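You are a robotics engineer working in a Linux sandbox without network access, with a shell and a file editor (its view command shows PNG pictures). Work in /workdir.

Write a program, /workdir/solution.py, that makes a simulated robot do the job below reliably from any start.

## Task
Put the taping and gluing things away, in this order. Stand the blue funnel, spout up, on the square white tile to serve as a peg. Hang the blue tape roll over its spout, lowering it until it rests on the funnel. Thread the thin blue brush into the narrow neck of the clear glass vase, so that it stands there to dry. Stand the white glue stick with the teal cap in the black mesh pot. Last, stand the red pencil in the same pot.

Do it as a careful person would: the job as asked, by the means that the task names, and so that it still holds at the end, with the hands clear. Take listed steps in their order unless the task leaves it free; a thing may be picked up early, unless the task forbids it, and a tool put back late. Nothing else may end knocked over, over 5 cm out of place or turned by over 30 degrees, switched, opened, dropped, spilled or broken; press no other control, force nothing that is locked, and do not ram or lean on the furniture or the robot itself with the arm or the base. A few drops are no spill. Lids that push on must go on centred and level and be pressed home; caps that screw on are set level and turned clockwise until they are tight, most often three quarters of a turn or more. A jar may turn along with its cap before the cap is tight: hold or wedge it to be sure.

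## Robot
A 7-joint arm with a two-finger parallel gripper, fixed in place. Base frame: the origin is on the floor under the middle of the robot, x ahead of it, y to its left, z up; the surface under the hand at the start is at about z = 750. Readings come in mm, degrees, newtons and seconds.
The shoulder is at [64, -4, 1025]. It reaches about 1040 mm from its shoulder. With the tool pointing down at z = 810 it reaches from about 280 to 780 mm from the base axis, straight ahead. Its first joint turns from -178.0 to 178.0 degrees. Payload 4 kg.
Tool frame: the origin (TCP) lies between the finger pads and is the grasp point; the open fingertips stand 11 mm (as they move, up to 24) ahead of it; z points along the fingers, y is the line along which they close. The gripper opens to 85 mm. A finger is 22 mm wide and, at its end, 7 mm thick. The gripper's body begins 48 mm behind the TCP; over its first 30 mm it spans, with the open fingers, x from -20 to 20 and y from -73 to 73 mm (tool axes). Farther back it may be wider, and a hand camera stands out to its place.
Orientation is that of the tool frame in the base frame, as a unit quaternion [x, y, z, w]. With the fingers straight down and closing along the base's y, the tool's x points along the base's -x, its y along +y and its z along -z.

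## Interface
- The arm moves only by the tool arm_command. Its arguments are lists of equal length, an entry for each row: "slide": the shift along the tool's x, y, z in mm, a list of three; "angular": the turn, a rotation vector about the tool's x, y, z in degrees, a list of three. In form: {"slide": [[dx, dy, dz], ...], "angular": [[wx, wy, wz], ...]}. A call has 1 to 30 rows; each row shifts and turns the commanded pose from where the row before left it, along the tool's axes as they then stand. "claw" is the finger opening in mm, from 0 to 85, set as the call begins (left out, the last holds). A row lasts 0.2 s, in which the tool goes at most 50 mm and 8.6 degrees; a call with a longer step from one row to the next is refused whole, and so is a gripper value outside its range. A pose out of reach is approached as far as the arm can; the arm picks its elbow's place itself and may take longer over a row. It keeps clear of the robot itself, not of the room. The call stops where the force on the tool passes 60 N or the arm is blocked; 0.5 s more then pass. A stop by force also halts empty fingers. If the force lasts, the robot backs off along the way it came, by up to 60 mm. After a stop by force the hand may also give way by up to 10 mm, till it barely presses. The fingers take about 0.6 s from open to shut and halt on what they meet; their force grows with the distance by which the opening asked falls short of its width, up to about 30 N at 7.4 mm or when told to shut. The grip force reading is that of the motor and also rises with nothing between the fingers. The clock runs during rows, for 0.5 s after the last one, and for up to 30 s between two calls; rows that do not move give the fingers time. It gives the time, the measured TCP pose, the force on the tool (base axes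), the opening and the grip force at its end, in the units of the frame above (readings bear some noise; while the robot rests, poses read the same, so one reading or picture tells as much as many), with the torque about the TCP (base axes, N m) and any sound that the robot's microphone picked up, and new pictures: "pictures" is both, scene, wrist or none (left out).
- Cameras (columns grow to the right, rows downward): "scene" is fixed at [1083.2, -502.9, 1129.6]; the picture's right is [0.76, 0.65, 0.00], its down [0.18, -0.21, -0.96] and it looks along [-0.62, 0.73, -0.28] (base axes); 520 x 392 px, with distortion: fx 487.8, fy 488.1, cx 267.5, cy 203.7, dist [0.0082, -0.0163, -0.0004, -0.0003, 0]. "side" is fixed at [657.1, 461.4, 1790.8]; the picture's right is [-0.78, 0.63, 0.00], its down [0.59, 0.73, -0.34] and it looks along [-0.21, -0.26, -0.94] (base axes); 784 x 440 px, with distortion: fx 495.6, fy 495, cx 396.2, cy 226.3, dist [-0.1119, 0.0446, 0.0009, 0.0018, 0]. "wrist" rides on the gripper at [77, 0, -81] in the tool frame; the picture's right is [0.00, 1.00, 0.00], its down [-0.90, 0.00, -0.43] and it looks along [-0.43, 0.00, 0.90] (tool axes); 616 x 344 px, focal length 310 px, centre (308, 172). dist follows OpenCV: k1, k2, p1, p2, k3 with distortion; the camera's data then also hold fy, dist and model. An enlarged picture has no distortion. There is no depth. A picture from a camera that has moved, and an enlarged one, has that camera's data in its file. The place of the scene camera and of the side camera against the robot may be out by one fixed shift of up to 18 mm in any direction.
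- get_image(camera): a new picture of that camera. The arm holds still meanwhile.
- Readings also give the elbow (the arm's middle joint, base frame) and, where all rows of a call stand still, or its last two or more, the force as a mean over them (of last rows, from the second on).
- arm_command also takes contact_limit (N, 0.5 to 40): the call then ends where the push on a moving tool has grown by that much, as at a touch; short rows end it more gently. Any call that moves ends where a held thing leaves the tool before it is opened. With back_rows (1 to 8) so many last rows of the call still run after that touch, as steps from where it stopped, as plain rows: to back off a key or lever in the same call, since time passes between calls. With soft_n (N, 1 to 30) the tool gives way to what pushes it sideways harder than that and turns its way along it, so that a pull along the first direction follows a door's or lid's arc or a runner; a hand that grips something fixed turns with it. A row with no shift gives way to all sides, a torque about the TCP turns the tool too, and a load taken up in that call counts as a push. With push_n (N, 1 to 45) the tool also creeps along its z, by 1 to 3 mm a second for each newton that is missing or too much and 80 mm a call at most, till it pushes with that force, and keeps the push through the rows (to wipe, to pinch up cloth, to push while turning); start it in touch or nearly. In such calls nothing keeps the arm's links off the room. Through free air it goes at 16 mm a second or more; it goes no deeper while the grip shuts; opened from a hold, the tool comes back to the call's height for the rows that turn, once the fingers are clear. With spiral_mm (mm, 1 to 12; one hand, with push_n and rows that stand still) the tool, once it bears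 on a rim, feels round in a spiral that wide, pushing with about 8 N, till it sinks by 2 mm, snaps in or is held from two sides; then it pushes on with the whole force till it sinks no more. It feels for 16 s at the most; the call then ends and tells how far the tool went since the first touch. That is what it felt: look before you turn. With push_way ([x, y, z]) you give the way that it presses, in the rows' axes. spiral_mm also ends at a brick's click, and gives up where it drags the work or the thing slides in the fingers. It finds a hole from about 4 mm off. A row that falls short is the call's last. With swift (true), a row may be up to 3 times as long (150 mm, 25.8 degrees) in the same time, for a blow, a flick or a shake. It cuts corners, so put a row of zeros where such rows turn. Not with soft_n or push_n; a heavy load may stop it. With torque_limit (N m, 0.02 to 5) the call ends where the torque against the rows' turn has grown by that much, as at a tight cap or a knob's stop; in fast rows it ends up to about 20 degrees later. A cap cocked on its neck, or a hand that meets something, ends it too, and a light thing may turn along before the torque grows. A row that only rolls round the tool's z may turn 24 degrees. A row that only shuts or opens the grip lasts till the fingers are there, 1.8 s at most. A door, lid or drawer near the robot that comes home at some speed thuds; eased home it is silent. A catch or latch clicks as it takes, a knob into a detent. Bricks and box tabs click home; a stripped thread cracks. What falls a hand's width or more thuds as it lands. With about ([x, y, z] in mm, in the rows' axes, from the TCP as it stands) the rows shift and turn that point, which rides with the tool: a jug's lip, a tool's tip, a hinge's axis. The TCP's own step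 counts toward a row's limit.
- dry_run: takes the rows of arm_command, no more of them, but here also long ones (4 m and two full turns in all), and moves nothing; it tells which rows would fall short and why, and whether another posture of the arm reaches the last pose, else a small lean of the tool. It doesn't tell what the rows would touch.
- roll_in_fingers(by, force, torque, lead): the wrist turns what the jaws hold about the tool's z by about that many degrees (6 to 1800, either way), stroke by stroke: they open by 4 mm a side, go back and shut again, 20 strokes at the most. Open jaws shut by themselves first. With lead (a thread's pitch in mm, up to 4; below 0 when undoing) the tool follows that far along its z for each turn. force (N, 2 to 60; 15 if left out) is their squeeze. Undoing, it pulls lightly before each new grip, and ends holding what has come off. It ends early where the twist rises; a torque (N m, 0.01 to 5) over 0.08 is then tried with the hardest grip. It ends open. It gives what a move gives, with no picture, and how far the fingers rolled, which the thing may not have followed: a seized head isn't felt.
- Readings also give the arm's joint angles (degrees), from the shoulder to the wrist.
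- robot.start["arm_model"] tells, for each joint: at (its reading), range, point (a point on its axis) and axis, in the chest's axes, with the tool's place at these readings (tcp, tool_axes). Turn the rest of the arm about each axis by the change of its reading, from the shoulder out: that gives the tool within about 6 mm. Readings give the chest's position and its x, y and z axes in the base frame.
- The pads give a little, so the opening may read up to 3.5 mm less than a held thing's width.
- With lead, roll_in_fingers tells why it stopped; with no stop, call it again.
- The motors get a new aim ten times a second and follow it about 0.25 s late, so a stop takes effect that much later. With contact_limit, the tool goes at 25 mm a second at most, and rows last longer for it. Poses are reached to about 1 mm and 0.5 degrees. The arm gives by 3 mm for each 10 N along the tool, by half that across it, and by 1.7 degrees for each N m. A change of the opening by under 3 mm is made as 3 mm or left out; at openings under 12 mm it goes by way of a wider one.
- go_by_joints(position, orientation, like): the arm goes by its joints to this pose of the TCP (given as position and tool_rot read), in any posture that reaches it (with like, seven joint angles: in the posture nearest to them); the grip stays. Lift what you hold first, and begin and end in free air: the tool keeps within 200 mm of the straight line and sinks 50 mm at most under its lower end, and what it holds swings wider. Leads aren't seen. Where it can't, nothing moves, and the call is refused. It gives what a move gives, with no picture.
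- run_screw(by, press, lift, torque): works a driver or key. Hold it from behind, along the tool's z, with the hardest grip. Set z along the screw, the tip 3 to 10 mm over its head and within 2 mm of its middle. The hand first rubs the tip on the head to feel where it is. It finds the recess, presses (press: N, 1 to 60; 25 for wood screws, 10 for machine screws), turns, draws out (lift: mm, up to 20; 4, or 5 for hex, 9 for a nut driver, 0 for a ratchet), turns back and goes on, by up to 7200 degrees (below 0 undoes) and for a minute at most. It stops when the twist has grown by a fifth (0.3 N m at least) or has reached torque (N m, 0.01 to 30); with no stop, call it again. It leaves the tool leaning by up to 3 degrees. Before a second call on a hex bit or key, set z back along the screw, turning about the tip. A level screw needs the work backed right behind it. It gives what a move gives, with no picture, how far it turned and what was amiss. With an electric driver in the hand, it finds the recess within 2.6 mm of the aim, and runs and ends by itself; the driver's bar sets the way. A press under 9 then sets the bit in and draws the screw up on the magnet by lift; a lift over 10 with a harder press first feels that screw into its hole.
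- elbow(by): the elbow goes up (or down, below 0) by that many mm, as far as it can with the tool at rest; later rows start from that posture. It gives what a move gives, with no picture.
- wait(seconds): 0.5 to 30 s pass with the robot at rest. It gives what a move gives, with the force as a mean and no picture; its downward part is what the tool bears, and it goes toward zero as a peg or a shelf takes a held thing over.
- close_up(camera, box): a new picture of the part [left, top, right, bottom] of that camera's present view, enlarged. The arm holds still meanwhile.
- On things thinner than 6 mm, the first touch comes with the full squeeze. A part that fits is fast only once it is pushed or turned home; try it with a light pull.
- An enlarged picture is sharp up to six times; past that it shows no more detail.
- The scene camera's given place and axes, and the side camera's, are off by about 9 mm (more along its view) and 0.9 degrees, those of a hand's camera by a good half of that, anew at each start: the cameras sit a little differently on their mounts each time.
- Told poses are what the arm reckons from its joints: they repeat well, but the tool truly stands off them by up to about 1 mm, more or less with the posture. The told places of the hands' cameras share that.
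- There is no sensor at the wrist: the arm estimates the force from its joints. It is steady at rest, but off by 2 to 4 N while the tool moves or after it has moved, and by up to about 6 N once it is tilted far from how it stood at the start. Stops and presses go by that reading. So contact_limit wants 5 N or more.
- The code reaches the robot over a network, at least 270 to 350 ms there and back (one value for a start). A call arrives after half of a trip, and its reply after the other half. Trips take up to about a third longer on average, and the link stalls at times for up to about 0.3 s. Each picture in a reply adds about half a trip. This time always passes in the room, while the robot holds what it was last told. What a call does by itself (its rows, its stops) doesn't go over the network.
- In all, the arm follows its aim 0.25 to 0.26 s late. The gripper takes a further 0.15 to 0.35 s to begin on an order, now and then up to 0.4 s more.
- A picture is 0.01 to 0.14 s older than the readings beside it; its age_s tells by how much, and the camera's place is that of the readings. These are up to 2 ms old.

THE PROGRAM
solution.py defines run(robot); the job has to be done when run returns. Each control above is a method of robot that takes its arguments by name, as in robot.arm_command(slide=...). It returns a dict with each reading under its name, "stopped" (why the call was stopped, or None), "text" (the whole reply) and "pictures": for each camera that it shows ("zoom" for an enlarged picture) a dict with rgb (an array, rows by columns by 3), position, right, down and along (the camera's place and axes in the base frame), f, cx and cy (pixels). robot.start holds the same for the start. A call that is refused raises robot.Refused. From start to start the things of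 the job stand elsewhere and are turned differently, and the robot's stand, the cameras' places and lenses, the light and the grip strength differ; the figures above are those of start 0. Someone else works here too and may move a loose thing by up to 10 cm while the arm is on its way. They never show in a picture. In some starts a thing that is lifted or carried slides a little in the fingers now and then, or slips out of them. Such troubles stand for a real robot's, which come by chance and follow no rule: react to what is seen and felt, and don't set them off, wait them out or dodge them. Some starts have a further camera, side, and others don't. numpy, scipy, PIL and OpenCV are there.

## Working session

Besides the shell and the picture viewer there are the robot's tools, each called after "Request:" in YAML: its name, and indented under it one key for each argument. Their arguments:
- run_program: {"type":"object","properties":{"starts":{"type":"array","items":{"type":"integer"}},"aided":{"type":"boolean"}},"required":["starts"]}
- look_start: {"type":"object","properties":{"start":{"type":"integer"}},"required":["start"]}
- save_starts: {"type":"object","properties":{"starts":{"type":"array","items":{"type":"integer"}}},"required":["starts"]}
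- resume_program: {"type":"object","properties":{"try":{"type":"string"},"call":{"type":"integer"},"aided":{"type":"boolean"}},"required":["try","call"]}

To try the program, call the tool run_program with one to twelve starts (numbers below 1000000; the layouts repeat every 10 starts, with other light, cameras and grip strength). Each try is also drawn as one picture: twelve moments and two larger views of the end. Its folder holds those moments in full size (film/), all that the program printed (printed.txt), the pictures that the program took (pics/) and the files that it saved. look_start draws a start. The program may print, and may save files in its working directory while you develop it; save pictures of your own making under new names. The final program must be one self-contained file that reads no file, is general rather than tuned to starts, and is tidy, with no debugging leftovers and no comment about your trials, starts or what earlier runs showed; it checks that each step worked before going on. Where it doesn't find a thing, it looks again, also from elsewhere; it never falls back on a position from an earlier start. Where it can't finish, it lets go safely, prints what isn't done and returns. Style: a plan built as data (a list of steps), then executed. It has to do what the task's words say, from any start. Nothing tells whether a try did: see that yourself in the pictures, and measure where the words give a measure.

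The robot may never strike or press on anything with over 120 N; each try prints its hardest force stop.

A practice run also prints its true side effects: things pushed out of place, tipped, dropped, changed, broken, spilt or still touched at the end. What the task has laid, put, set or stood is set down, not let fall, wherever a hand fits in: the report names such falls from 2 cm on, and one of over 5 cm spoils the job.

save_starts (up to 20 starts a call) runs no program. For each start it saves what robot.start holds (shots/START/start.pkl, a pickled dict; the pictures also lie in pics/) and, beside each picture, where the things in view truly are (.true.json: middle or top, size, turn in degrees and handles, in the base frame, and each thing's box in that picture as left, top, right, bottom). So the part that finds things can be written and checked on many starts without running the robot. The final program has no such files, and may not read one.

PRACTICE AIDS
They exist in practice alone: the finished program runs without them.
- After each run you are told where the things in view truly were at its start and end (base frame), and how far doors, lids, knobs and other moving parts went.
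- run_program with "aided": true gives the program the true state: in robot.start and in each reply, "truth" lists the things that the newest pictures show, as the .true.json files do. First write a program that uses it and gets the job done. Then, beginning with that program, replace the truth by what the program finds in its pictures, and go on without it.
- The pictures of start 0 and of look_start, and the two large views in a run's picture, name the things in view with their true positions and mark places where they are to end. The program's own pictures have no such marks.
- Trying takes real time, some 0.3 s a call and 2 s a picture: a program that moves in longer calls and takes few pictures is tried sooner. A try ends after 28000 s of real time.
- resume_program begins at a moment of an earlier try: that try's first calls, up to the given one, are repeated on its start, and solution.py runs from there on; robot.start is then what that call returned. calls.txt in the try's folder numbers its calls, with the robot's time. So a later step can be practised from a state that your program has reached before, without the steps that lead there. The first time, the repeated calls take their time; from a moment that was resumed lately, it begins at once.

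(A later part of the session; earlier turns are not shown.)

Request:
run_program:
  starts: [30,31,35,38]
  aided: true

```text
start 30: the program ran to its end; ended at 707 s after 368 calls; force stops 0; side effects: none; picture: runs/024_start30/film.png
truly, at the start (base frame, mm): funnel middle [381.0, 562.0, 812.0], turned -136.0 degrees; ceramic tile top [283.0, 396.0, 758.0], turned -45.0 degrees; masking tape middle [385.0, 191.0, 762.0], turned 20.0 degrees; glue brush middle [786.0, 9.0, 755.0], turned -105.0 degrees; bud vase middle [589.0, 200.0, 825.0], turned 64.0 degrees; glue stick middle [444.0, 103.0, 798.0], turned -77.0 degrees; pen pot middle [749.0, -190.0, 799.0], turned 47.0 degrees; pencil middle [590.0, 34.0, 754.0], turned 6.0 degrees
truly, at the end (base frame, mm): funnel middle [276.0, 396.0, 820.0], turned 179.0 degrees; ceramic tile top [283.0, 396.0, 758.0], turned -45.0 degrees; masking tape middle [286.0, 396.0, 803.0], turned 59.0 degrees; glue brush middle [588.0, 199.0, 875.0], turned 146.0 degrees; bud vase middle [589.0, 200.0, 825.0], turned 64.0 degrees; glue stick middle [749.0, -189.0, 802.0], turned -41.0 degrees; pen pot middle [749.0, -190.0, 799.0], turned 47.0 degrees; pencil middle [734.0, -218.0, 840.0], turned -119.0 degrees; small ball iron middle [849.0, 185.0, 763.0], turned -40.0 degrees; petal tray middle [919.0, -283.0, 759.0], turned -45.0 degrees
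truly, parts that move: lighter trigger slides from 0 (shut) to 8 (open) mm: -0 at the start, -0 to -0 on the way, -0 at the end
Trouble while trying to hang the tape over the funnel: it slipped out of the fingers.
Trouble while trying to thread the brush into the vase: it slipped out of the fingers.
Trouble while trying to stand the glue stick in the pot: it slipped out of the fingers.
Trouble while trying to stand the pencil in the pot: it slipped out of the fingers.
Done: stand the funnel on the tile.
Done: hang the tape over the funnel.
Done: thread the brush into the vase.
Done: stand the glue stick in the pot.
Done: stand the pencil in the pot.

start 31: the program ran to its end; ended at 751 s after 389 calls; force stops 0; side effects: none; picture: runs/024_start31/film.png
truly, at the start (base frame, mm): funnel middle [365.0, 644.0, 812.0], turned -49.0 degrees; ceramic tile top [247.0, 502.0, 758.0], turned -45.0 degrees; masking tape middle [375.0, 307.0, 762.0], turned -176.0 degrees; glue brush middle [704.0, 51.0, 755.0], turned 56.0 degrees; bud vase middle [536.0, 334.0, 825.0], turned 31.0 degrees; glue stick middle [527.0, 135.0, 798.0], turned -136.0 degrees; pen pot middle [841.0, 2.0, 799.0], turned -41.0 degrees; pencil middle [655.0, 161.0, 754.0], turned 169.0 degrees; ceramic tile middle [247.0, 502.0, 754.0], turned -45.0 degrees; dish of fabric glue middle [522.0, 451.0, 756.0], turned -45.0 degrees; brooch plate middle [582.0, 391.0, 751.0], turned -45.0 degrees
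truly, at the end (base frame, mm): funnel middle [257.0, 504.0, 820.0], turned -9.0 degrees; ceramic tile top [247.0, 502.0, 758.0], turned -45.0 degrees; masking tape middle [247.0, 505.0, 804.0], turned -139.0 degrees; glue brush middle [535.0, 333.0, 875.0], turned 19.0 degrees; bud vase middle [536.0, 334.0, 825.0], turned 31.0 degrees; glue stick middle [842.0, 3.0, 802.0], turned 44.0 degrees; pen pot middle [841.0, 2.0, 799.0], turned -41.0 degrees; pencil middle [819.0, 1.0, 828.0], turned 141.0 degrees; petal tray middle [884.0, -176.0, 759.0], turned -45.0 degrees; long lighter middle [999.0, 13.0, 760.0], turned -45.0 degrees; lighter trigger middle [1016.0, 9.0, 760.0], slid to -0.0 (shut 0.0, open 8.0); water bowl middle [1143.0, -132.0, 778.0], turned -45.0 degrees
truly, parts that move: lighter trigger slides from 0 (shut) to 8 (open) mm: -0 at the start, -0 to -0 on the way, -0 at the end
Trouble while trying to hang the tape over the funnel: it slipped out of the fingers.
Trouble while trying to thread the brush into the vase: it slipped out of the fingers.
Trouble while trying to stand the glue stick in the pot: it slipped out of the fingers.
Trouble while trying to stand the pencil in the pot: it slipped out of the fingers.
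Done: stand the funnel on the tile.
Done: hang the tape over the funnel.
Done: thread the brush into the vase.
Done: stand the glue stick in the pot.
Done: stand the pencil in the pot.

start 35: the program ran to its end; ended at 1655 s after 918 calls; force stops 0; side effects: none; picture: runs/024_start35/film.png
truly, at the start (base frame, mm): funnel middle [439.0, 495.0, 812.0], turned 115.0 degrees; ceramic tile top [247.0, 361.0, 758.0], turned -45.0 degrees; masking tape middle [332.0, 156.0, 762.0], turned -158.0 degrees; glue brush middle [590.0, 103.0, 755.0], turned 142.0 degrees; bud vase middle [472.0, 236.0, 825.0], turned -41.0 degrees; glue stick middle [489.0, 23.0, 798.0], turned 174.0 degrees; pen pot middle [723.0, -226.0, 799.0], turned -78.0 degrees; pencil middle [652.0, -143.0, 754.0], turned 64.0 degrees; ceramic tile middle [247.0, 361.0, 754.0], turned -45.0 degrees; dish of fabric glue middle [522.0, 310.0, 756.0], turned -45.0 degrees; brooch plate middle [582.0, 250.0, 751.0], turned -45.0 degrees; petal pattern middle [580.0, 366.0, 751.0], its own corners [[548.0, 357.0, 751.0], [584.0, 337.0, 751.0], [608.0, 367.0, 751.0], [578.0, 396.0, 751.0]], 100% lying open; black petal pattern middle [582.0, 366.0, 750.0], its own corners [[555.0, 365.0, 750.0], [585.0, 336.0, 750.0], [610.0, 361.0, 750.0], [581.0, 397.0, 750.0]], 100% lying open
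truly, at the end (base frame, mm): funnel middle [249.0, 370.0, 820.0], turned 100.0 degrees; ceramic tile top [247.0, 361.0, 758.0], turned -45.0 degrees; masking tape middle [250.0, 361.0, 804.0], turned -145.0 degrees; glue brush middle [596.0, 111.0, 754.0], turned 144.0 degrees; bud vase middle [472.0, 236.0, 825.0], turned -41.0 degrees; glue stick middle [721.0, -227.0, 802.0], turned 123.0 degrees; pen pot middle [723.0, -226.0, 799.0], turned -78.0 degrees; pencil middle [744.0, -203.0, 840.0], turned 50.0 degrees; petal tray middle [884.0, -318.0, 759.0], turned -45.0 degrees
truly, parts that move: lighter trigger slides from 0 (shut) to 8 (open) mm: -0 at the start, -0 to -0 on the way, -0 at the end
Trouble while trying to stand the funnel on the tile: it slipped out of the fingers.
Trouble while trying to hang the tape over the funnel: it slipped out of the fingers.
Trouble while trying to hang the tape over the funnel: it slipped out of the fingers.
Trouble while trying to hang the tape over the funnel: it slipped out of the fingers.
Trouble while trying to thread the brush into the vase: it slipped out of the fingers.
Trouble while trying to thread the brush into the vase: it slipped out of the fingers.
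Trouble while trying to thread the brush into the vase: it slipped out of the fingers.
Trouble while trying to thread the brush into the vase: no grasp of the brush reaches the vase.
Trouble while trying to thread the brush into the vase: it slipped out of the fingers.
Trouble while trying to thread the brush into the vase: it slipped out of the fingers.
Trouble while trying to thread the brush into the vase: no grasp of the brush reaches the vase.
Trouble while trying to thread the brush into the vase: no grasp of the brush reaches the vase.
Trouble while trying to stand the glue stick in the pot: it slipped out of the fingers.
Trouble while trying to stand the glue stick in the pot: it slipped out of the fingers.
Trouble while trying to stand the pencil in the pot: it slipped out of the fingers.
Done: stand the funnel on the tile.
Done: hang the tape over the funnel.
NOT done: thread the brush into the vase.
Done: stand the glue stick in the pot.
Done: stand the pencil in the pot.

start 38: the program ran to its end; ended at 650 s after 337 calls; force stops 0; side effects: pencil was dropped, not set down; picture: runs/024_start38/film.png
truly, at the start (base frame, mm): funnel middle [455.0, 550.0, 812.0], turned 37.0 degrees; ceramic tile top [247.0, 431.0, 758.0], turned -45.0 degrees; masking tape middle [402.0, 287.0, 762.0], turned 128.0 degrees; glue brush middle [772.0, 95.0, 755.0], turned -59.0 degrees; bud vase middle [572.0, 196.0, 825.0], turned -23.0 degrees; glue stick middle [657.0, 104.0, 798.0], turned 116.0 degrees; pen pot middle [704.0, -70.0, 799.0], turned -28.0 degrees; pencil middle [489.0, 234.0, 754.0], turned -136.0 degrees; ceramic tile middle [247.0, 431.0, 754.0], turned -45.0 degrees
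truly, at the end (base frame, mm): funnel middle [252.0, 443.0, 820.0], turned 80.0 degrees; ceramic tile top [247.0, 431.0, 758.0], turned -45.0 degrees; masking tape middle [250.0, 433.0, 805.0], turned 124.0 degrees; glue brush middle [572.0, 196.0, 875.0], turned 154.0 degrees; bud vase middle [572.0, 196.0, 825.0], turned -23.0 degrees; glue stick middle [706.0, -69.0, 802.0], turned 150.0 degrees; pen pot middle [704.0, -70.0, 799.0], turned -28.0 degrees; pencil middle [701.0, -48.0, 829.0], turned 53.0 degrees; petal tray middle [884.0, -247.0, 759.0], turned -45.0 degrees
truly, parts that move: lighter trigger slides from 0 (shut) to 8 (open) mm: -0 at the start, -0 to -0 on the way, -0 at the end
Trouble while trying to hang the tape over the funnel: it slipped out of the fingers.
Trouble while trying to thread the brush into the vase: it slipped out of the fingers.
Trouble while trying to stand the glue stick in the pot: it slipped out of the fingers.
Trouble while trying to stand the pencil in the pot: it slipped out of the fingers.
Done: stand the funnel on the tile.
Done: hang the tape over the funnel.
Done: thread the brush into the vase.
Done: stand the glue stick in the pot.
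Done: stand the pencil in the pot.
```

```bash
cd /workdir; ls; cat dev/ev.sh; echo; cat runs/024_start35/printed.txt; echo ----; cat runs/024_start35/dbg.txt | head -150
```

```text
build.sh
dev
parts
parts_bak1
parts_v1
pics
runs
shots
solution.py
start0
v
#!/bin/bash
# ev.sh NNN: events of a run
for d in /workdir/runs/$1_*; do echo "--- $d"; grep -E "INJECT|TROUBLE|CRASH|is_done .*False|set_aside|real |MOVED|has_moved .*True" $d/dbg.txt | grep -v "carry TROUBLE\|pick TROUBLE\|lower TROUBLE" | sed -E 's/ (arm_command|go_by_joints|get_image).*//' | cut -c1-150 | head -${2:-30}; done

Trouble while trying to stand the funnel on the tile: it slipped out of the fingers.
Trouble while trying to hang the tape over the funnel: it slipped out of the fingers.
Trouble while trying to hang the tape over the funnel: it slipped out of the fingers.
Trouble while trying to hang the tape over the funnel: it slipped out of the fingers.
Trouble while trying to thread the brush into the vase: it slipped out of the fingers.
Trouble while trying to thread the brush into the vase: it slipped out of the fingers.
Trouble while trying to thread the brush into the vase: it slipped out of the fingers.
Trouble while trying to thread the brush into the vase: no grasp of the brush reaches the vase.
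Trouble while trying to thread the brush into the vase: it slipped out of the fingers.
Trouble while trying to thread the brush into the vase: it slipped out of the fingers.
Trouble while trying to thread the brush into the vase: no grasp of the brush reaches the vase.
Trouble while trying to thread the brush into the vase: no grasp of the brush reaches the vase.
Trouble while trying to stand the glue stick in the pot: it slipped out of the fingers.
Trouble while trying to stand the glue stick in the pot: it slipped out of the fingers.
Trouble while trying to stand the pencil in the pot: it slipped out of the fingers.
Done: stand the funnel on the tile.
Done: hang the tape over the funnel.
NOT done: thread the brush into the vase.
Done: stand the glue stick in the pot.
Done: stand the pencil in the pot.
----
[19 46s] search funnel 0.9 -> o[443.1 485.2 750. ] ax(0,tilt 0.0) s0.69 [443.1 485.2 812.5] TRUE [439.0, 495.0, 812.0] yaw 115.0 tilt 0 pic8
[19 46s] search tape 0.9 -> o[332.5 155.6 750. ] ax(0,tilt 0.0) s0.72 [332.5 155.6 762.5] TRUE [332.0, 156.0, 762.0] yaw -158.0 tilt 0 pic8
[19 46s] search pot 0.9 -> o[ 722.3 -225.6  750. ] ax(0,tilt 0.0) s0.61 [ 722.3 -225.6  799. ] TRUE [723.0, -226.0, 799.0] yaw -78.0 tilt 0 pic8
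[19 46s] search vase 0.9 -> o[471.5 235.  750. ] ax(0,tilt 0.0) s0.35 [471.5 235.  825. ] TRUE [472.0, 236.0, 825.0] yaw -41.0 tilt 0 pic8
[19 46s] search glue 0.9 -> o[489.1  22.6 750. ] ax(0,tilt 0.0) s0.74 [489.1  22.6 798.5] TRUE [489.0, 23.0, 798.0] yaw 174.0 tilt 0 pic8
[19 46s] search brush 0.9 -> o[679.9  32.8 752.3] ax(142,tilt 89.0) s0.81 [591.3 102.2 754.3] TRUE [590.0, 103.0, 755.0] yaw 142.0 tilt 0 pic8
[19 46s] search pencil 0.9 -> o[ 612.7 -221.7  754. ] ax(64,tilt 90.0) s0.79 [ 651.7 -142.8  754. ] TRUE [652.0, -143.0, 754.0] yaw 64.0 tilt 0 pic8
[22 69s] search vase -> o[470.9 234.8 750. ] ax(0,tilt 0.0) s0.32 [470.9 234.8 825. ] TRUE [472.0, 236.0, 825.0] yaw -41.0 tilt 0 pic9
[23 69s] seen_shift o[443.1 485.2 750. ] ax(0,tilt 0.0) s0.69 55 -> o[448.8 480.6 761.1] ax(0,tilt 0.0) s0.55 shift [ 5.7 -4.6 11.1] pic10
[24 69s] seen_shift o[332.5 155.6 750. ] ax(0,tilt 0.0) s0.72 55 -> o[331.2 144.4 757.7] ax(0,tilt 0.0) s0.61 shift [ -1.3 -11.2   7.7] pic11
[25 69s] seen_shift o[ 722.3 -225.6  750. ] ax(0,tilt 0.0) s0.61 55 -> o[ 718.2 -238.2  763.6] ax(0,tilt 0.0) s0.54 shift [ -4.1 -12.6  13.6] pic12
[26 69s] seen_shift o[470.9 234.8 750. ] ax(0,tilt 0.0) s0.32 55 -> o[472.8 225.  761.3] ax(0,tilt 0.0) s0.33 shift [ 1.9 -9.8 11.3] pic13
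[27 69s] seen_shift o[489.1  22.6 750. ] ax(0,tilt 0.0) s0.74 55 -> o[487.5  11.1 761.5] ax(0,tilt 0.0) s0.52 shift [ -1.6 -11.5  11.5] pic14
[28 69s] seen_shift o[679.9  32.8 752.3] ax(142,tilt 89.0) s0.81 55 -> o[680.4  20.9 764.6] ax(142,tilt 89.0) s0.70 shift [  0.5 -11.9  12.3] pic15
[29 69s] seen_shift o[ 612.7 -221.7  754. ] ax(64,tilt 90.0) s0.79 55 -> o[ 610.5 -232.   764.8] ax(64,tilt 90.0) s0.54 shift [ -2.3 -10.3  10.8] pic16
[29 69s] calibrate_scene  -> None [-12.3   7.   18. ] hand [ 0.6  0.3 -3.1]
[29 69s] == funnel
[31 76s] locate_tile  -> Tile(centre=array([246.1, 360. , 758. ]), yaw=45, score=0.7088102698326111) 
[34 82s] search funnel -> o[442.9 485.4 750. ] ax(0,tilt 0.0) s0.62 [442.9 485.4 812.5] TRUE [439.0, 495.0, 812.0] yaw 115.0 tilt 0 pic18
[34 82s] plan_grasp funnel -> . Way#33 F[442.9 485.4 926. ] z[   0.    0. -100.] q[52. 48.  0. 55. -0. 77. 83.] c3 True
[36 87s] grip 48 -> 48.1 z 925.9 f [-0.5, 0.3, 0.6]
[37 87s] search funnel -> o[443.3 485.2 750. ] ax(0,tilt 0.0) s0.63 [443.3 485.2 812.5] TRUE [439.0, 495.0, 812.0] yaw 115.0 tilt 0 pic19
[37 87s] has_moved funnel -> False 
[40 92s] lower F[443.3 485.2 854. ] z[   0.    0. -100.] -> 0.3 force [-1.2, -0.2, 1.9]
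[41 92s] search funnel -> o[442.9 485.8 750. ] ax(0,tilt 0.0) s0.61 [442.9 485.8 812.5] TRUE [439.0, 495.0, 812.0] yaw 115.0 tilt 0 pic20
[41 92s] has_moved funnel -> False 
[42 94s] grip 0 -> 18.1 z 854.3 f [-1.1, -0.5, 1.9]
[43 96s] pick funnel -> True held o[  0.3   0.  104.3] ax[  -0.2   -0.  -100. ] s0.63 mid[443.7 485.1 872.6] tilt 0.2 w18.1 TRUE [439.0, 495.0, 873.0] yaw 115.0 tilt 0 pic20
[44 98s]    INJECT drop funnel [330.8 412.7 919.3]
[45 99s]    SLID funnel [10.7  4.2 42.3] -> [ 32.6  60.1 101.6] arm_command w 27.6
[46 101s] grip 0 -> 0.0 z 921.7 f [0.4, 1.1, 0.6]
[46 101s] carry TROUBLE it slipped out of the fingers
[46 101s] put TROUBLE it slipped out of the fingers
[47 102s] grip 14.0 -> 14.1 z 921.7 f [0.5, 1.3, 0.9]
[49 105s] grip 85 -> 85.1 z 950.3 f [-0.3, 1.2, -1.2]
[49 105s] recover  -> None 
[52 108s] search funnel -> o[301.1 390.9 758. ] ax(0,tilt 0.0) s0.63 [301.1 390.9 820.5] TRUE [300.0, 402.0, 820.0] yaw 96.0 tilt 0 pic21
[54 112s] search funnel -> o[300.9 390.5 758. ] ax(0,tilt 0.0) s0.56 [300.9 390.5 820.5] TRUE [300.0, 402.0, 820.0] yaw 96.0 tilt 0 pic22
[57 117s] search funnel -> o[300.5 390.7 758. ] ax(0,tilt 0.0) s0.58 [300.5 390.7 820.5] TRUE [300.0, 402.0, 820.0] yaw 96.0 tilt 0 pic23
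[59 120s] locate_tile  -> Tile(centre=array([247.1, 361. , 758. ]), yaw=45, score=0.6016883850097656) 
[59 120s] is_done  -> False funnel TRUE [300.0, 402.0, 820.0] yaw 96.0 tilt 0 pic24
[59 120s] == funnel
[61 122s] locate_tile  -> Tile(centre=array([248.1, 359. , 758. ]), yaw=45, score=0.6033802628517151) 
[63 124s] search funnel -> o[301.1 391.1 758. ] ax(0,tilt 0.0) s0.59 [301.1 391.1 820.5] TRUE [300.0, 402.0, 820.0] yaw 96.0 tilt 0 pic26
[63 124s] plan_grasp funnel -> . Way#29 F[301.1 391.1 934. ] z[   0.    0. -100.] q[58. 26.  0. 94. -0. 60. 17.] c1 True
[65 128s] grip 48 -> 48.1 z 933.8 f [-0.5, 1.0, 0.7]
[66 128s] search funnel -> o[300.7 390.7 758. ] ax(0,tilt 0.0) s0.60 [300.7 390.7 820.5] TRUE [300.0, 402.0, 820.0] yaw 96.0 tilt 0 pic27
[66 128s] has_moved funnel -> False 
[69 133s] lower F[300.7 390.7 862. ] z[   0.    0. -100.] -> 0.2 force [-0.5, -0.1, 0.4]
[70 133s] search funnel -> o[301.1 391.3 758. ] ax(0,tilt 0.0) s0.56 [301.1 391.3 820.5] TRUE [300.0, 402.0, 820.0] yaw 96.0 tilt 0 pic28
[70 133s] has_moved funnel -> False 
[71 137s] grip 0 -> 18.1 z 862.2 f [-0.4, 0.3, 0.2]
[72 139s] pick funnel -> True held o[ -0.1   0.  104.2] ax[   0.    0. -100.] s0.60 mid[300.6 390.9 880.7] tilt 0.1 w16.3 TRUE [300.0, 401.0, 858.0] yaw 96.0 tilt 2 pic28
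[73 140s] carry  -> None F[248.3 359.2 921.8] z[   0.    1. -100.] q[ 60.  21.  -2. 105.   1.  53.  17.]
[75 140s] measure_hold  -> True held o[ -3.5   0.  127.2] ax[   3.1   -0.  -100. ] s0.49 mid[248.1 358.  857.1] tilt 1.4 w16.3 TRUE [247.0, 369.0, 857.0] yaw 101.0 tilt 1 pic30
[78 148s]    STOP arm_command stopped in row 16: the force on the tool changed by as much as was asked; the commanded pose now lies on the row's line, as far along as the tool got [248.4, 360.0, 884.8] [-1.6, 0.7, 1.2] 16.3
[78 148s] lower F[248.  358.6 876.2] z[   1.    3. -100.] -> 8.7 force [-1.6, 0.7, 1.2]
[79 150s] grip 46.3 -> 46.0 z 884.9 f [-1.1, 0.8, 0.5]
[81 153s] grip 85 -> 85.1 z 944.8 f [-0.7, 1.3, 0.8]
[81 153s] put  -> None 
[83 155s] search funnel -> o[249.1 359.9 758. ] ax(0,tilt 0.0) s0.60 [249.1 359.9 820.5] TRUE [247.0, 371.0, 820.0] yaw 101.0 tilt 0 pic31
[85 157s] locate_tile  -> Tile(centre=array([246.1, 360. , 758. ]), yaw=45, score=0.7135852575302124) 
[85 157s] is_done  -> True funnel TRUE [247.0, 371.0, 820.0] yaw 101.0 tilt 0 pic32
[85 157s] == tape
[87 159s] search funnel -> o[248.7 359.7 758. ] ax(0,tilt 0.0) s0.61 [248.7 359.7 820.5] TRUE [247.0, 371.0, 820.0] yaw 101.0 tilt 0 pic33
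[89 162s] search tape -> o[332.3 155.  750. ] ax(0,tilt 0.0) s0.71 [332.3 155.  762.5] TRUE [332.0, 156.0, 762.0] yaw -158.0 tilt 0 pic34
[89 162s] plan_grasp tape -> . Way#10 F[376.  172.4 862.7] z[-32.  56. -77.] q[ -0.  36.   0. 112. -39.  62. 148.] c22 True
[92 171s] grip 42 -> 42.4 z 862.9 f [-2.3, 1.7, 0.0]
[93 171s] search tape -> o[331.9 155.8 750. ] ax(0,tilt 0.0) s0.64 [331.9 155.8 762.5] TRUE [332.0, 156.0, 762.0] yaw -158.0 tilt 0 pic35
[93 171s] has_moved tape -> False 
[96 176s] lower F[375.6 173.2 790.7] z[-32.  56. -77.] -> 0.7 force [-2.0, 1.2, 1.0]
[97 176s] search tape -> o[331.9 155.8 750. ] ax(0,tilt 0.0) s0.63 [331.9 155.8 762.5] TRUE [332.0, 156.0, 762.0] yaw -158.0 tilt 0 pic36
[97 176s] has_moved tape -> False 
[98 178s] grip 0 -> 17.3 z 790.6 f [0.1, 1.0, 0.1]
[99 180s]    STOP arm_command stopped in row 4: the held thing left the tool; the commanded pose is now the measured one [375.9, 172.8, 839.8] [-1.4, 2.1, -1.4] 0.0
[99 180s] pick TROUBLE it slipped out of the fingers
[99 180s] put TROUBLE it slipped out of the fingers
[100 181s] grip 14.0 -> 14.1 z 839.8 f [-2.0, 1.5, -2.1]
[102 186s] grip 85 -> 84.7 z 949.8 f [-0.9, 0.4, 1.0]
[102 186s] recover  -> None 
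[104 188s] is_done  -> False tape TRUE [333.0, 158.0, 762.0] yaw -163.0 tilt 0 pic37
[106 191s] search funnel -> o[248.9 360.1 758. ] ax(0,tilt 0.0) s0.64 [248.9 360.1 820.5] TRUE [247.0, 371.0, 820.0] yaw 101.0 tilt 0 pic38
[108 193s] locate_tile  -> Tile(centre=array([247.1, 361. , 758. ]), yaw=45, score=0.7087563276290894) 
[108 193s] is_done  -> True funnel TRUE [247.0, 371.0, 820.0] yaw 101.0 tilt 0 pic39
[108 193s] == tape
[110 195s] search funnel -> o[248.9 360.1 758. ] ax(0,tilt 0.0) s0.63 [248.9 360.1 820.5] TRUE [247.0, 371.0, 820.0] yaw 101.0 tilt 0 pic40
[112 199s] search tape -> o[332.7 157.6 750. ] ax(0,tilt 0.0) s0.71 [332.7 157.6 762.5] TRUE [333.0, 158.0, 762.0] yaw -163.0 tilt 0 pic41
[112 199s] plan_grasp tape -> . Way#9 F[379.  165.5 862.7] z[-20.  61. -77.] q[ -4.  33.   0. 118. -46.  56. 148.] c18 True
[115 205s] grip 42 -> 42.4 z 863.1 f [-2.3, 1.8, -1.6]
[116 205s] search tape -> o[332.1 158.6 750. ] ax(0,tilt 0.0) s0.65 [332.1 158.6 762.5] TRUE [333.0, 158.0, 762.0] yaw -163.0 tilt 0 pic42
[116 205s] has_moved tape -> False 
[119 210s] lower F[378.4 166.5 790.7] z[-20.  61. -77.] -> 0.4 force [-1.1, 2.1, 0.0]
[120 210s] search tape -> o[332.3 158.6 750. ] ax(0,tilt 0.0) s0.64 [332.3 158.6 762.5] TRUE [333.0, 158.0, 762.0] yaw -163.0 tilt 0 pic43
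[120 210s] has_moved tape -> False 
[121 213s] grip 0 -> 18.8 z 791.0 f [-0.4, 2.0, 0.3]
[122 215s] pick tape -> True held o[-21.  -47.1  35.6] ax[ 64.1   0.4 -76.7] s0.65 mid[332.8 158.4 822.9] tilt 0.3 w18.8 TRUE [334.0, 159.0, 823.0] yaw -164.0 tilt 0 pic43
[123 216s]    INJECT drop tape [369.9 188.8 870. ]
[124 218s]    SLID tape [-12.1 -45.7  26.5] -> [-174.5  -25.8   96. ] arm_command w 28.9
[125 219s] grip 0 -> 0.0 z 947.9 f [-3.6, 0.1, 0.1]
[125 219s] carry TROUBLE it slipped out of the fingers
[125 219s] put TROUBLE it slipped out of the fingers
[126 220s] grip 14.0 -> 14.1 z 947.9 f [-3.5, -0.1, 0.2]
[128 223s] grip 85 -> 85.1 z 949.9 f [-2.1, 0.9, -0.9]
[128 223s] recover  -> None 
[130 225s] is_done  -> False tape TRUE [333.0, 203.0, 762.0] yaw -160.0 tilt 0 pic44
[132 226s] search funnel -> o[248.7 360.3 758. ] ax(0,tilt 0.0) s0.62 [248.7 360.3 820.5] TRUE [247.0, 371.0, 820.0] yaw 101.0 tilt 0 pic45
[135 230s] locate_tile  -> Tile(centre=array([248.1, 359. , 758. ]), yaw=45, score=0.7124906778335571) 
[135 230s] is_done  -> True funnel TRUE [247.0, 371.0, 820.0] yaw 101.0 tilt 0 pic46
[135 230s] == tape
[137 233s] search funnel -> o[249.1 360.1 758. ] ax(0,tilt 0.0) s0.62 [249.1 360.1 820.5] TRUE [247.0, 371.0, 820.0] yaw 101.0 tilt 0 pic47
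[139 235s] search tape -> o[332.7 202.6 750. ] ax(0,tilt 0.0) s0.69 [332.7 202.6 762.5] TRUE [333.0, 203.0, 762.0] yaw -160.0 tilt 0 pic48
[142 241s] search tape -> o[331.9 201.8 750. ] ax(0,tilt 0.0) s0.67 [331.9 201.8 762.5] TRUE [333.0, 203.0, 762.0] yaw -160.0 tilt 0 pic49
[144 244s] search tape -> o[332.7 202.2 750. ] ax(0,tilt 0.0) s0.71 [332.7 202.2 762.5] TRUE [333.0, 203.0, 762.0] yaw -160.0 tilt 0 pic50
[144 244s] plan_grasp tape -> . Way#41 F[302.7 166.  862.7] z[-43.  48. -77.] q[-15.  36. -25. 118. -22.  54. 141.] c18 True
[146 249s] grip 42 -> 42.0 z 863.3 f [-1.8, 2.1, 0.5]
[147 249s] search tape -> o[331.9 202.8 750. ] ax(0,tilt 0.0) s0.64 [331.9 202.8 762.5] TRUE [333.0, 203.0, 762.0] yaw -160.0 tilt 0 pic51
[147 249s] has_moved tape -> False 
[150 254s] lower F[301.9 166.6 790.7] z[-43.  48. -77.] -> 0.5 force [-2.0, 1.6, 1.1]
[151 254s] search tape -> o[332.1 202.6 750. ] ax(0,tilt 0.0) s0.63 [332.1 202.6 762.5] TRUE [333.0, 203.0, 762.0] yaw -160.0 tilt 0 pic52
[151 254s] has_moved tape -> False 
[152 257s] grip 0 -> 17.3 z 791.1 f [-1.6, 1.6, 1.9]
[153 258s]    STOP arm_command stopped in row 4: the held thing left the tool; the commanded pose is now the measured one [302.9, 166.2, 850.8] [-1.4, 1.4, 0.0] 0.0
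[153 258s] pick TROUBLE it slipped out of the fingers
[153 258s] put TROUBLE it slipped out of the fingers
[154 260s] grip 14.0 -> 14.1 z 850.8 f [-1.3, 1.7, -0.6]
[156 264s] grip 85 -> 85.1 z 949.7 f [-1.1, 2.6, -1.2]
[156 264s] recover  -> None 
[159 268s] is_done  -> False tape TRUE [322.0, 200.0, 762.0] yaw -155.0 tilt 0 pic53
[161 271s] search funnel -> o[249.1 360.3 758. ] ax(0,tilt 0.0) s0.63 [249.1 360.3 820.5] TRUE [247.0, 371.0, 820.0] yaw 101.0 tilt 0 pic54
[163 273s] locate_tile  -> Tile(centre=array([249.1, 360. , 758. ]), yaw=45, score=0.7085548043251038) 
[163 273s] is_done  -> True funnel TRUE [247.0, 371.0, 820.0] yaw 101.0 tilt 0 pic55
[163 273s] == tape
[165 275s] search funnel -> o[249.1 359.9 758. ] ax(0,tilt 0.0) s0.64 [249.1 359.9 820.5] TRUE [247.0, 371.0, 820.0] yaw 101.0 tilt 0 pic56
[168 279s] search tape -> o[322.  199.8 750. ] ax(0,tilt 0.0) s0.71 [322.  199.8 762.5] TRUE [322.0, 200.0, 762.0] yaw -155.0 tilt 0 pic57
[168 279s] plan_grasp tape -> . Way#41 F[292.  163.6 862.7] z[-43.  48. -77.] q[-16.  35. -25. 120. -23.  53. 142.] c18 True
[170 284s] grip 42 -> 42.4 z 862.6 f [0.1, 2.1, 0.9]
[171 284s] search tape -> o[321.2 200.6 750. ] ax(0,tilt 0.0) s0.64 [321.2 200.6 762.5] TRUE [322.0, 200.0, 762.0] yaw -155.0 tilt 0 pic58
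[171 284s] has_moved tape -> False 
[174 289s] lower F[291.2 164.4 790.7] z[-43.  48. -77.] -> 0.5 force [-1.2, 1.2, 1.4]
[175 289s] search tape -> o[321.6 200.4 750. ] ax(0,tilt 0.0) s0.64 [321.6 200.4 762.5] TRUE [322.0, 200.0, 762.0] yaw -155.0 tilt 0 pic59
[175 289s] has_moved tape -> False 
[176 292s] grip 0 -> 16.0 z 790.3 f [-0.5, 1.6, 2.8]
[177 293s] pick tape -> True held o[-20.4  46.2  35.6] ax[ 63.8   0.2 -77. ] s0.64 mid[320.7 199.9 823.2] tilt 0.1 w16.0 TRUE [321.0, 200.0, 823.0] yaw -154.0 tilt 0 pic59
[180 300s] carry  -> None F[225.3 319.6 953.6] z[-49.  40. -77.] q[ 29.  21.  -3. 114. -40.  65. 133.]
[181 300s] seen_shift o[249.1 359.9 758. ] ax(0,tilt 0.0) s0.64 60 -> o[249.5 360.9 758. ] ax(0,tilt 0.0) s0.54 shift [0.3 1.  0. ] pic60
[181 300s] still_there funnel -> True 
[183 300s] measure_hold  -> True held o[-19.3  46.2  34.4] ax[ 63.4   0.2 -77.3] s0.58 mid[249.4 359.6 927.2] tilt 0.2 w16.0 TRUE [250.0, 360.0, 927.0] yaw -146.0 tilt 0 pic62
[186 310s]    STOP arm_command stopped in row 11: the force on the tool changed by as much as was asked; the commanded pose now lies on the row's line, as far along as the tool got [225.4, 320.1, 831.1] [-0.6, -0.5, 1.4] 16.0
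[186 310s] lower F[225.  319.8 818.7] z[-49.  41. -77.] -> 12.4 force [-0.6, -0.5, 1.4]
[187 312s] grip 23.0 -> 23.2 z 831.0 f [-1.5, -0.6, -0.3]
```

```bash
cd /workdir; cat parts/70_job.py
```

```text
# ---------------------------------------------------------------- the job

TAPE_SEAT, VASE_FLOOR, POT_FLOOR = 31.0, 10.5, 3.0


@dataclass
class Step:
    words: str
    name: str           # the thing that is put away
    holder: str         # what takes it
    seat: object        # gives the point on which its foot is to rest
    entry: float        # height over the seat at which its foot is just clear of the holder
    check: object       # tells by a fresh look whether the step is done
    lean: float = 0.0   # how far it is to lean toward the holder's wall


class Job:
    TRIES, HOVER, LIFT = 8, 72.0, 60.0

    def __init__(self, robot):
        self.things = Things()
        self.arm = Arm(robot, self.things)
        self.eyes = Eyes(robot, self.arm, self.things)
        self.name = self.held = self.source = self.taken = None
        self.bad_grasps = []

    # ---- taking and letting go

    def plan_grasp(self, name, goal):
        """The best way down to a thing, and whether that grasp can then take it to the goal."""
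        thing, handling = self.things[name], HANDLING[name]
        kinds, frames, costs = zip(*handling.grasps(thing))
        onward = {None: np.inf}
        for kind, frame in zip(kinds, frames):
            if kind not in onward:
                ways = upright_ways(thing.moved(np.linalg.inv(frame)), goal, handling.retreat)
                onward[kind] = min(w.cost for w in self.arm.rate(ways, handling.width[1], (name, goal.holder)))
        options = [[shifted(frame, share * self.HOVER * UP) for share in (1, 0.5, 0)] for frame in frames]
        extra = [cost + min(onward[kind], 300)
                 + 400 * sum(level_distance(frame[:3, 3], bad) < 12 for bad in self.bad_grasps)
                 for kind, frame, cost in zip(kinds, frames, costs)]
        way = self.arm.choose(options, handling.opening, (name,), np.array(extra))
        return way, np.isfinite(onward[kinds[way.index]])

    def has_moved(self, name):
        """Whether a look from where the hand is shows the thing away from its known place."""
        known = self.things[name]
        seen = self.eyes.spot(name, self.eyes.snap())
        return seen and seen.shift_from(known) > 12

    def touch_down(self, grasp, handling):
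        """Feel for the ground beside a lying thing, then go to the height at which the closed fingers just touch it."""
        left = self.arm.lower(shifted(grasp, -8 * UP), slow=15)
        now, closed = ((tip_corners(gap) @ grasp[2, :3]).min() for gap in (handling.opening, 2 * handling.radius))
        self.arm.line(shifted(self.arm.frame, (now - closed) * UP))
        return left < 23

    def approach(self, name, goal):
        """Bring the open fingers around a thing, following it if it is moved; returns as plan_grasp does."""
        arm, handling = self.arm, HANDLING[name]
        for _ in range(6):
            way, leads_on = self.plan_grasp(name, goal)
            arm.travel(way)
            arm.grip(handling.opening)
            if self.has_moved(name):
                continue
            thing = self.things[name]
            grasp = handling.grasps(thing)[way.index][1]
            arm.reach(shifted(grasp, 0.6 * self.HOVER * UP))
            blocked = arm.lower(grasp, slow=0) > 4 if thing.upright else not self.touch_down(grasp, handling)
            if not blocked and not self.has_moved(name):
                self.things[name] = thing
                return leads_on
            if blocked:
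                self.bad_grasps.append(grasp[:3, 3])
            arm.line(shifted(grasp, self.HOVER * UP), 12)
            arm.grip(85)
            self.eyes.locate(name)
        raise Trouble(f"the fingers can't get around the {name}")

    def pick(self, name, goal):
        """Take a thing and lift it; returns whether the grasp can take it to the goal."""
        arm, handling = self.arm, HANDLING[name]
        leads_on = self.approach(name, goal)
        if not handling.width[0] < arm.grip(0) < handling.width[1]:
            self.bad_grasps.append(arm.frame[:3, 3])
            raise Trouble(f"the fingers missed the {name}")
        self.name, self.source, self.taken = name, self.things.pop(name), arm.frame
        held = self.source.moved(np.linalg.inv(arm.frame))
        if name != "tape":
            held.origin[1], held.axis = 0, unit(held.axis * [1, 0, 1])
        self.note_hold(held)
        arm.reach(shifted(arm.frame, self.LIFT * UP), 15)
        return leads_on

    def note_hold(self, held):
        self.held = held
        self.arm.load, self.arm.least_opening = load_balls(held), HANDLING[self.name].width[0]

    def note_empty_hand(self):
        self.things[self.name] = self.held.moved(self.arm.frame)
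        self.name, self.held, self.arm.load = None, None, NO_LOAD

    def release(self, gap, retreat):
        arm = self.arm
        arm.grip(arm.opening + gap)
        self.note_empty_hand()
        for frame in withdrawing([arm.frame], retreat)[1:]:
            arm.line(frame, 12)
        arm.grip(85)

    def free_places(self, name):
        """Where things stood or lay at the start and nothing is now, the handiest place first."""
        places = [*self.eyes.homes.values(), *([self.tile_middle()] if name == "funnel" and self.eyes.tile else [])]
        room = min(SHAPES[name].length / 2, 80) + 25
        others = [thing for other, thing in self.things.items() if other != name]
        free = [p for p in places if all(thing.distance(p + 5 * UP) > room for thing in others)]
        return sorted(free, key=lambda p: abs(level_distance(p, self.eyes.base) - 460))[:3]

    def set_aside(self):
        """Set the held thing down on a free place: on its foot if that can be, else lying as it was taken."""
        arm, held, retreat = self.arm, self.held, ((40, 30),)
        lying = posed(held, self.source.origin, self.source.axis, self.taken[:3, :3])
        under = np.array([*self.source.middle[:2], self.eyes.ground(self.source.middle)[2]])
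        attitudes = [(posed(held, UP, UP, np.eye(3))[:3, :3], held.origin)] if self.name not in RODS else []
        for rotation, anchor in [*attitudes, (lying[:3, :3], apply(np.linalg.inv(lying), under))]:
            for place in [*self.free_places(self.name), under]:
                ways = turned_ways(rotation, anchor, Goal([place + self.LIFT * UP, place]), retreat)
                way = min(arm.rate(ways, arm.opening + 30), key=lambda w: w.cost)
                if way.cost < 80:
                    arm.travel(way)
                    arm.lower(shifted(way.frames[1], -5 * UP), slow=17)
                    return self.release(24, retreat)
        raise Trouble(f"there is no place to set the {self.name} down")

    def recover(self):
        """After a failed try, leave the hand empty and clear of everything."""
        arm = self.arm
        if self.held and arm.opening >= arm.least_opening:
            with suppress(Trouble):
                lowest = apply(arm.frame, arm.load[:, :3])[:, 2].min()
                arm.line(shifted(arm.frame, max(TABLE + 175 - lowest, 0) * UP), 10)
                return self.set_aside()
        if self.held and arm.opening >= arm.least_opening:
            with suppress(Trouble):
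                arm.lower(shifted(arm.frame, (TABLE - arm.frame[2, 3]) * UP), slow=0)
        if self.held:
            name = self.name
            self.note_empty_hand()
            self.things[name].origin += self.eyes.ground(self.things[name].middle) - self.things[name].middle
        arm.grip(arm.opening + 14)
        arm.line(shifted(arm.frame, max(TABLE + 200 - arm.frame[2, 3], 0) * UP), 12)
        arm.grip(85)

    # ---- carrying

    def side_on(self, frames):
        """The angle between the scene camera's sight and the line along which the fingers close."""
        sight = (frames[..., :3, 3] - self.eyes.scene.position) * [1, 1, 0]
        return 90 - np.abs(90 - angle_between(sight, frames[..., :3, 1]))

    def carry(self, goal):
        """Bring the held thing upright to the goal's first point; a rod is turned to face the scene camera."""
        handling, extra, shown = HANDLING[self.name], 0, None
        ways = upright_ways(self.held, goal, handling.retreat)
        if self.name in RODS:
            extra = 0.012 * np.maximum(self.side_on(ways[:, 0]) - 20, 0) ** 2
            shown = self.eyes.scene.position, [self.held.at(share * self.held.shape.length) for share in (0, 0.4)]
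        self.arm.travel(self.arm.choose(ways, self.arm.opening + handling.gap, (goal.holder,), extra, shown))

    def measure_hold(self):
        """Update how the thing sits in the fingers: between the pads it can slide and swivel.

        A small shift across its axis isn't believed, since an error of the scene camera looks the same.
        """
        frame = self.arm.frame
        thing, normal = self.held.moved(frame), frame[:3, 1]
        views = [self.eyes.snap()]
        if self.eyes.scene.sees(thing.middle):
            views.append(self.eyes.scene_snap(thing.ends, thing.shape.radius + 25))
        grip = (apply(frame, np.array([0, 0, 16.0])) - thing.origin) @ thing.axis
        grid = np.array(list(product(np.arange(-24, 25, 4), np.arange(-9, 10, 3), np.arange(-25, 26, 1))), float)
        axes = turn(normal, grid[:, 2]) @ thing.axis
        origins = thing.at(grip) + (grid[:, :1] - grip) * axes + grid[:, 1:2] * np.cross(normal, thing.axis)
        best = np.argmax(thing.shape.score(views, origins, axes, 1.8) - np.linalg.norm(grid, axis=1) / 500)
        seen = refine(Thing(thing.shape, origins[best], axes[best]), views, frame[:3, [0, 2]].T, [normal], 2.0)
        if seen.score < 0.6 * thing.shape.enough:
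            return False
        if seen.score > thing.shape.score(views, thing.origin[None], thing.axis, 0.45)[0] + 0.06:
            across, doubt = np.cross(normal, seen.axis), 2 / np.cos(np.radians(min(self.side_on(frame), 65)))
            seen.origin -= across * np.clip((seen.origin - thing.at(grip)) @ across, -doubt, doubt)
            self.note_hold(seen.moved(np.linalg.inv(frame)))
        return True

    def show_to_scene(self, foot):
        """Where the scene camera doesn't see over a holder, measure the hold nearer to the middle of its view."""
        scene = self.eyes.scene
        depth = (foot - scene.position) @ scene.camera[:3, 2]
        inward = unit((scene.position + depth * scene.camera[:3, 2] - foot) * [1, 1, 0])
        room = np.array([[0, 0, -30], [0, 0, 130], *(45 * heading(np.arange(0, 360, 90)))])
        if scene.sees(foot + room).all():
            return
        for shift in (90, 180, 270):
            place = np.array([*(foot + shift * inward)[:2], TABLE + 185])
            if scene.sees(place + room).all() and all(t.distance(place) > 20 for t in self.things.values()):
                self.carry(Goal([place]))
                self.measure_hold()
                return

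    # ---- one step

    def goal(self, step):
        """The thing's foot goes over the holder, half way in, and onto the seat."""
        seat = step.seat(self)
        outward = unit((seat - self.things[step.holder].origin) * [1, 1, 0]) if step.lean else 0
        return Goal([seat + height * UP for height in (step.entry + 25, step.entry / 2, 0)], step.holder,
                    unit(UP + np.tan(np.radians(step.lean)) * outward))

    def bring_over(self, step):
        """Carry the held thing over its holder, following the holder if it is moved."""
        for _ in range(4):
            self.carry(self.goal(step))
            if step.holder == "tile" or self.eyes.still_there(step.holder):
                return
            last = self.things[step.holder].origin
            if level_distance(self.eyes.locate(step.holder).origin, last) < 6:
                return self.carry(self.goal(step))
        raise Trouble(f"the {step.holder} doesn't stay in one place")

    def take(self, step):
        """Pick the thing up so that it can go to its seat; one that lies awkwardly is first set down better."""
        for _ in range(4):
            thing = self.eyes.locate(step.name)
            if step.name == "glue" and not thing.upright:
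                place = (self.free_places(step.name) or [self.eyes.ground(thing.middle)])[0]
                self.pick(step.name, Goal([place + self.LIFT * UP, place]))
            elif self.pick(step.name, self.goal(step)):
                return
            self.set_aside()
        raise Trouble(f"no grasp of the {step.name} reaches the {step.holder}")

    def insert(self, step):
        """Lower the held thing until it rests on its seat; where it meets something before, aim anew."""
        arm = self.arm
        for _ in range(3):
            self.bring_over(step)
            if not self.measure_hold():
                raise Trouble(f"the {step.name} can't be made out in the hand")
            goal = self.goal(step)
            seated = posed(self.held, goal.points[-1], goal.axis, arm.frame[:3, :3])
            arm.reach(shifted(seated, (step.entry + 8) * UP), 15)
            if arm.lower(shifted(seated, -9 * UP), slow=21) < 27:
                return
            arm.reach(shifted(seated, (step.entry + 25) * UP), 12)
        raise Trouble(f"the {step.name} meets something on its way down")

    def put(self, step):
        if step.holder == "tile":
            self.eyes.locate_tile()
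        elif not self.eyes.locate(step.holder).upright:
            raise Trouble(f"the {step.holder} doesn't stand")
        self.take(step)
        if step.name in RODS:
            self.show_to_scene(self.goal(step).points[0])
        self.insert(step)
        self.release(HANDLING[step.name].gap, HANDLING[step.name].retreat)

    def is_done(self, step):
        try:
            return step.check(self)
        except Trouble:
            return False

    def accomplish(self, step):
        """Try a step until a look shows it done; give up once something has twice been sought in vain."""
        losses = 0
        for _ in range(self.TRIES):
            try:
                self.put(step)
            except Trouble as trouble:
                print(f"Trouble while trying to {step.words}: {trouble}.")
                losses += isinstance(trouble, Lost)
                with suppress(Trouble):
                    self.recover()
            if self.is_done(step):
                return True
            needed = step_for(step.holder)
            if losses == 2 or needed and not (self.is_done(needed) or self.accomplish(needed)):
                break
        return False

    def execute(self):
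        """Carry out the steps in order and look them over once more; returns those that are done."""
        self.eyes.survey()
        done = []
        for step in PLAN:
            if step_for(step.holder) in (None, *done) and self.accomplish(step):
                done.append(step)
        return [step for step in done if step is PLAN[-1] or self.is_done(step)]

    # ---- seats and checks

    def tile_middle(self):
        return (self.eyes.tile or self.eyes.locate_tile()).centre

    def funnel_cone(self):
        return self.things["funnel"].at(TAPE_SEAT)

    def vase_floor(self):
        return self.things["vase"].at(VASE_FLOOR)

    def pot_floor(self):
        return self.things["pot"].at(POT_FLOOR)

    def pot_floor_beside_glue(self):
        """The place in the pot that has most room between its wall and the glue stick."""
        floor, glue = self.pot_floor(), self.things.get("glue")
        places = floor + 22.5 * heading(np.arange(0, 360, 10))
        room = np.min([glue.distance(places + h * UP) for h in range(0, 100, 10)], 0) if glue else 0
        return places[np.argmax(room - 0.05 * np.linalg.norm(places - self.eyes.base, axis=1))]

    def funnel_on_tile(self):
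        funnel = self.eyes.locate("funnel")
        return funnel.upright and self.eyes.locate_tile().margin(funnel.origin) > 62

    def tape_on_funnel(self):
        seat = self.funnel_cone()
        view = self.eyes.look_at(seat, 280, 20)
        tape = refine(find_standing(SHAPES["tape"], [view], patch(seat, 30, 3.0)), [view], np.eye(3), LEVEL)
        if tape.score < tape.shape.enough or level_distance(tape.origin, seat) > 25:
            return False
        self.things["tape"] = tape
        return True

    def stands_in(self, name, holder, floor, foot_radius, mouth_radius, slant):
        """Whether two views from different sides agree that the thing stands in the holder."""
        views = []
        for _ in range(2):
            views.append(self.eyes.look_at(self.things[holder].at(110), 320, slant, *views))
            self.eyes.spot(holder, views[-1])
        thing = find_inside(SHAPES[name], views, self.things[holder], floor, foot_radius, mouth_radius)
        worst = min(thing.shape.score([view], thing.origin[None], thing.axis, 0.6)[0] for view in views)
        if thing.score < 0.75 * thing.shape.enough or worst < 0.5 * thing.shape.enough:
            return False
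        self.things[name] = thing
        return True

    def brush_in_vase(self):
        return self.stands_in("brush", "vase", VASE_FLOOR, 16, 5, 35)

    def glue_in_pot(self):
        return self.stands_in("glue", "pot", POT_FLOOR, 26, 26, 20)

    def pencil_in_pot(self):
        return self.stands_in("pencil", "pot", POT_FLOOR, 34, 34, 30)


PLAN = [
    Step("stand the funnel on the tile", "funnel", "tile", Job.tile_middle, 35, Job.funnel_on_tile),
    Step("hang the tape over the funnel", "tape", "funnel", Job.funnel_cone, 100, Job.tape_on_funnel),
    Step("thread the brush into the vase", "brush", "vase", Job.vase_floor, 143, Job.brush_in_vase),
    Step("stand the glue stick in the pot", "glue", "pot", Job.pot_floor, 100, Job.glue_in_pot),
    Step("stand the pencil in the pot", "pencil", "pot", Job.pot_floor_beside_glue, 105, Job.pencil_in_pot, 5.7),
]


def step_for(name):
    """The step that puts this thing in its place, if there is one."""
    return next((step for step in PLAN if step.name == name), None)


def run(robot):
    done = []
    try:
        done = Job(robot).execute()
    except Trouble as trouble:
        print(f"Trouble while looking round: {trouble}.")
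    for step in PLAN:
        print(f"{'Done' if step in done else 'NOT done'}: {step.words}.")
```

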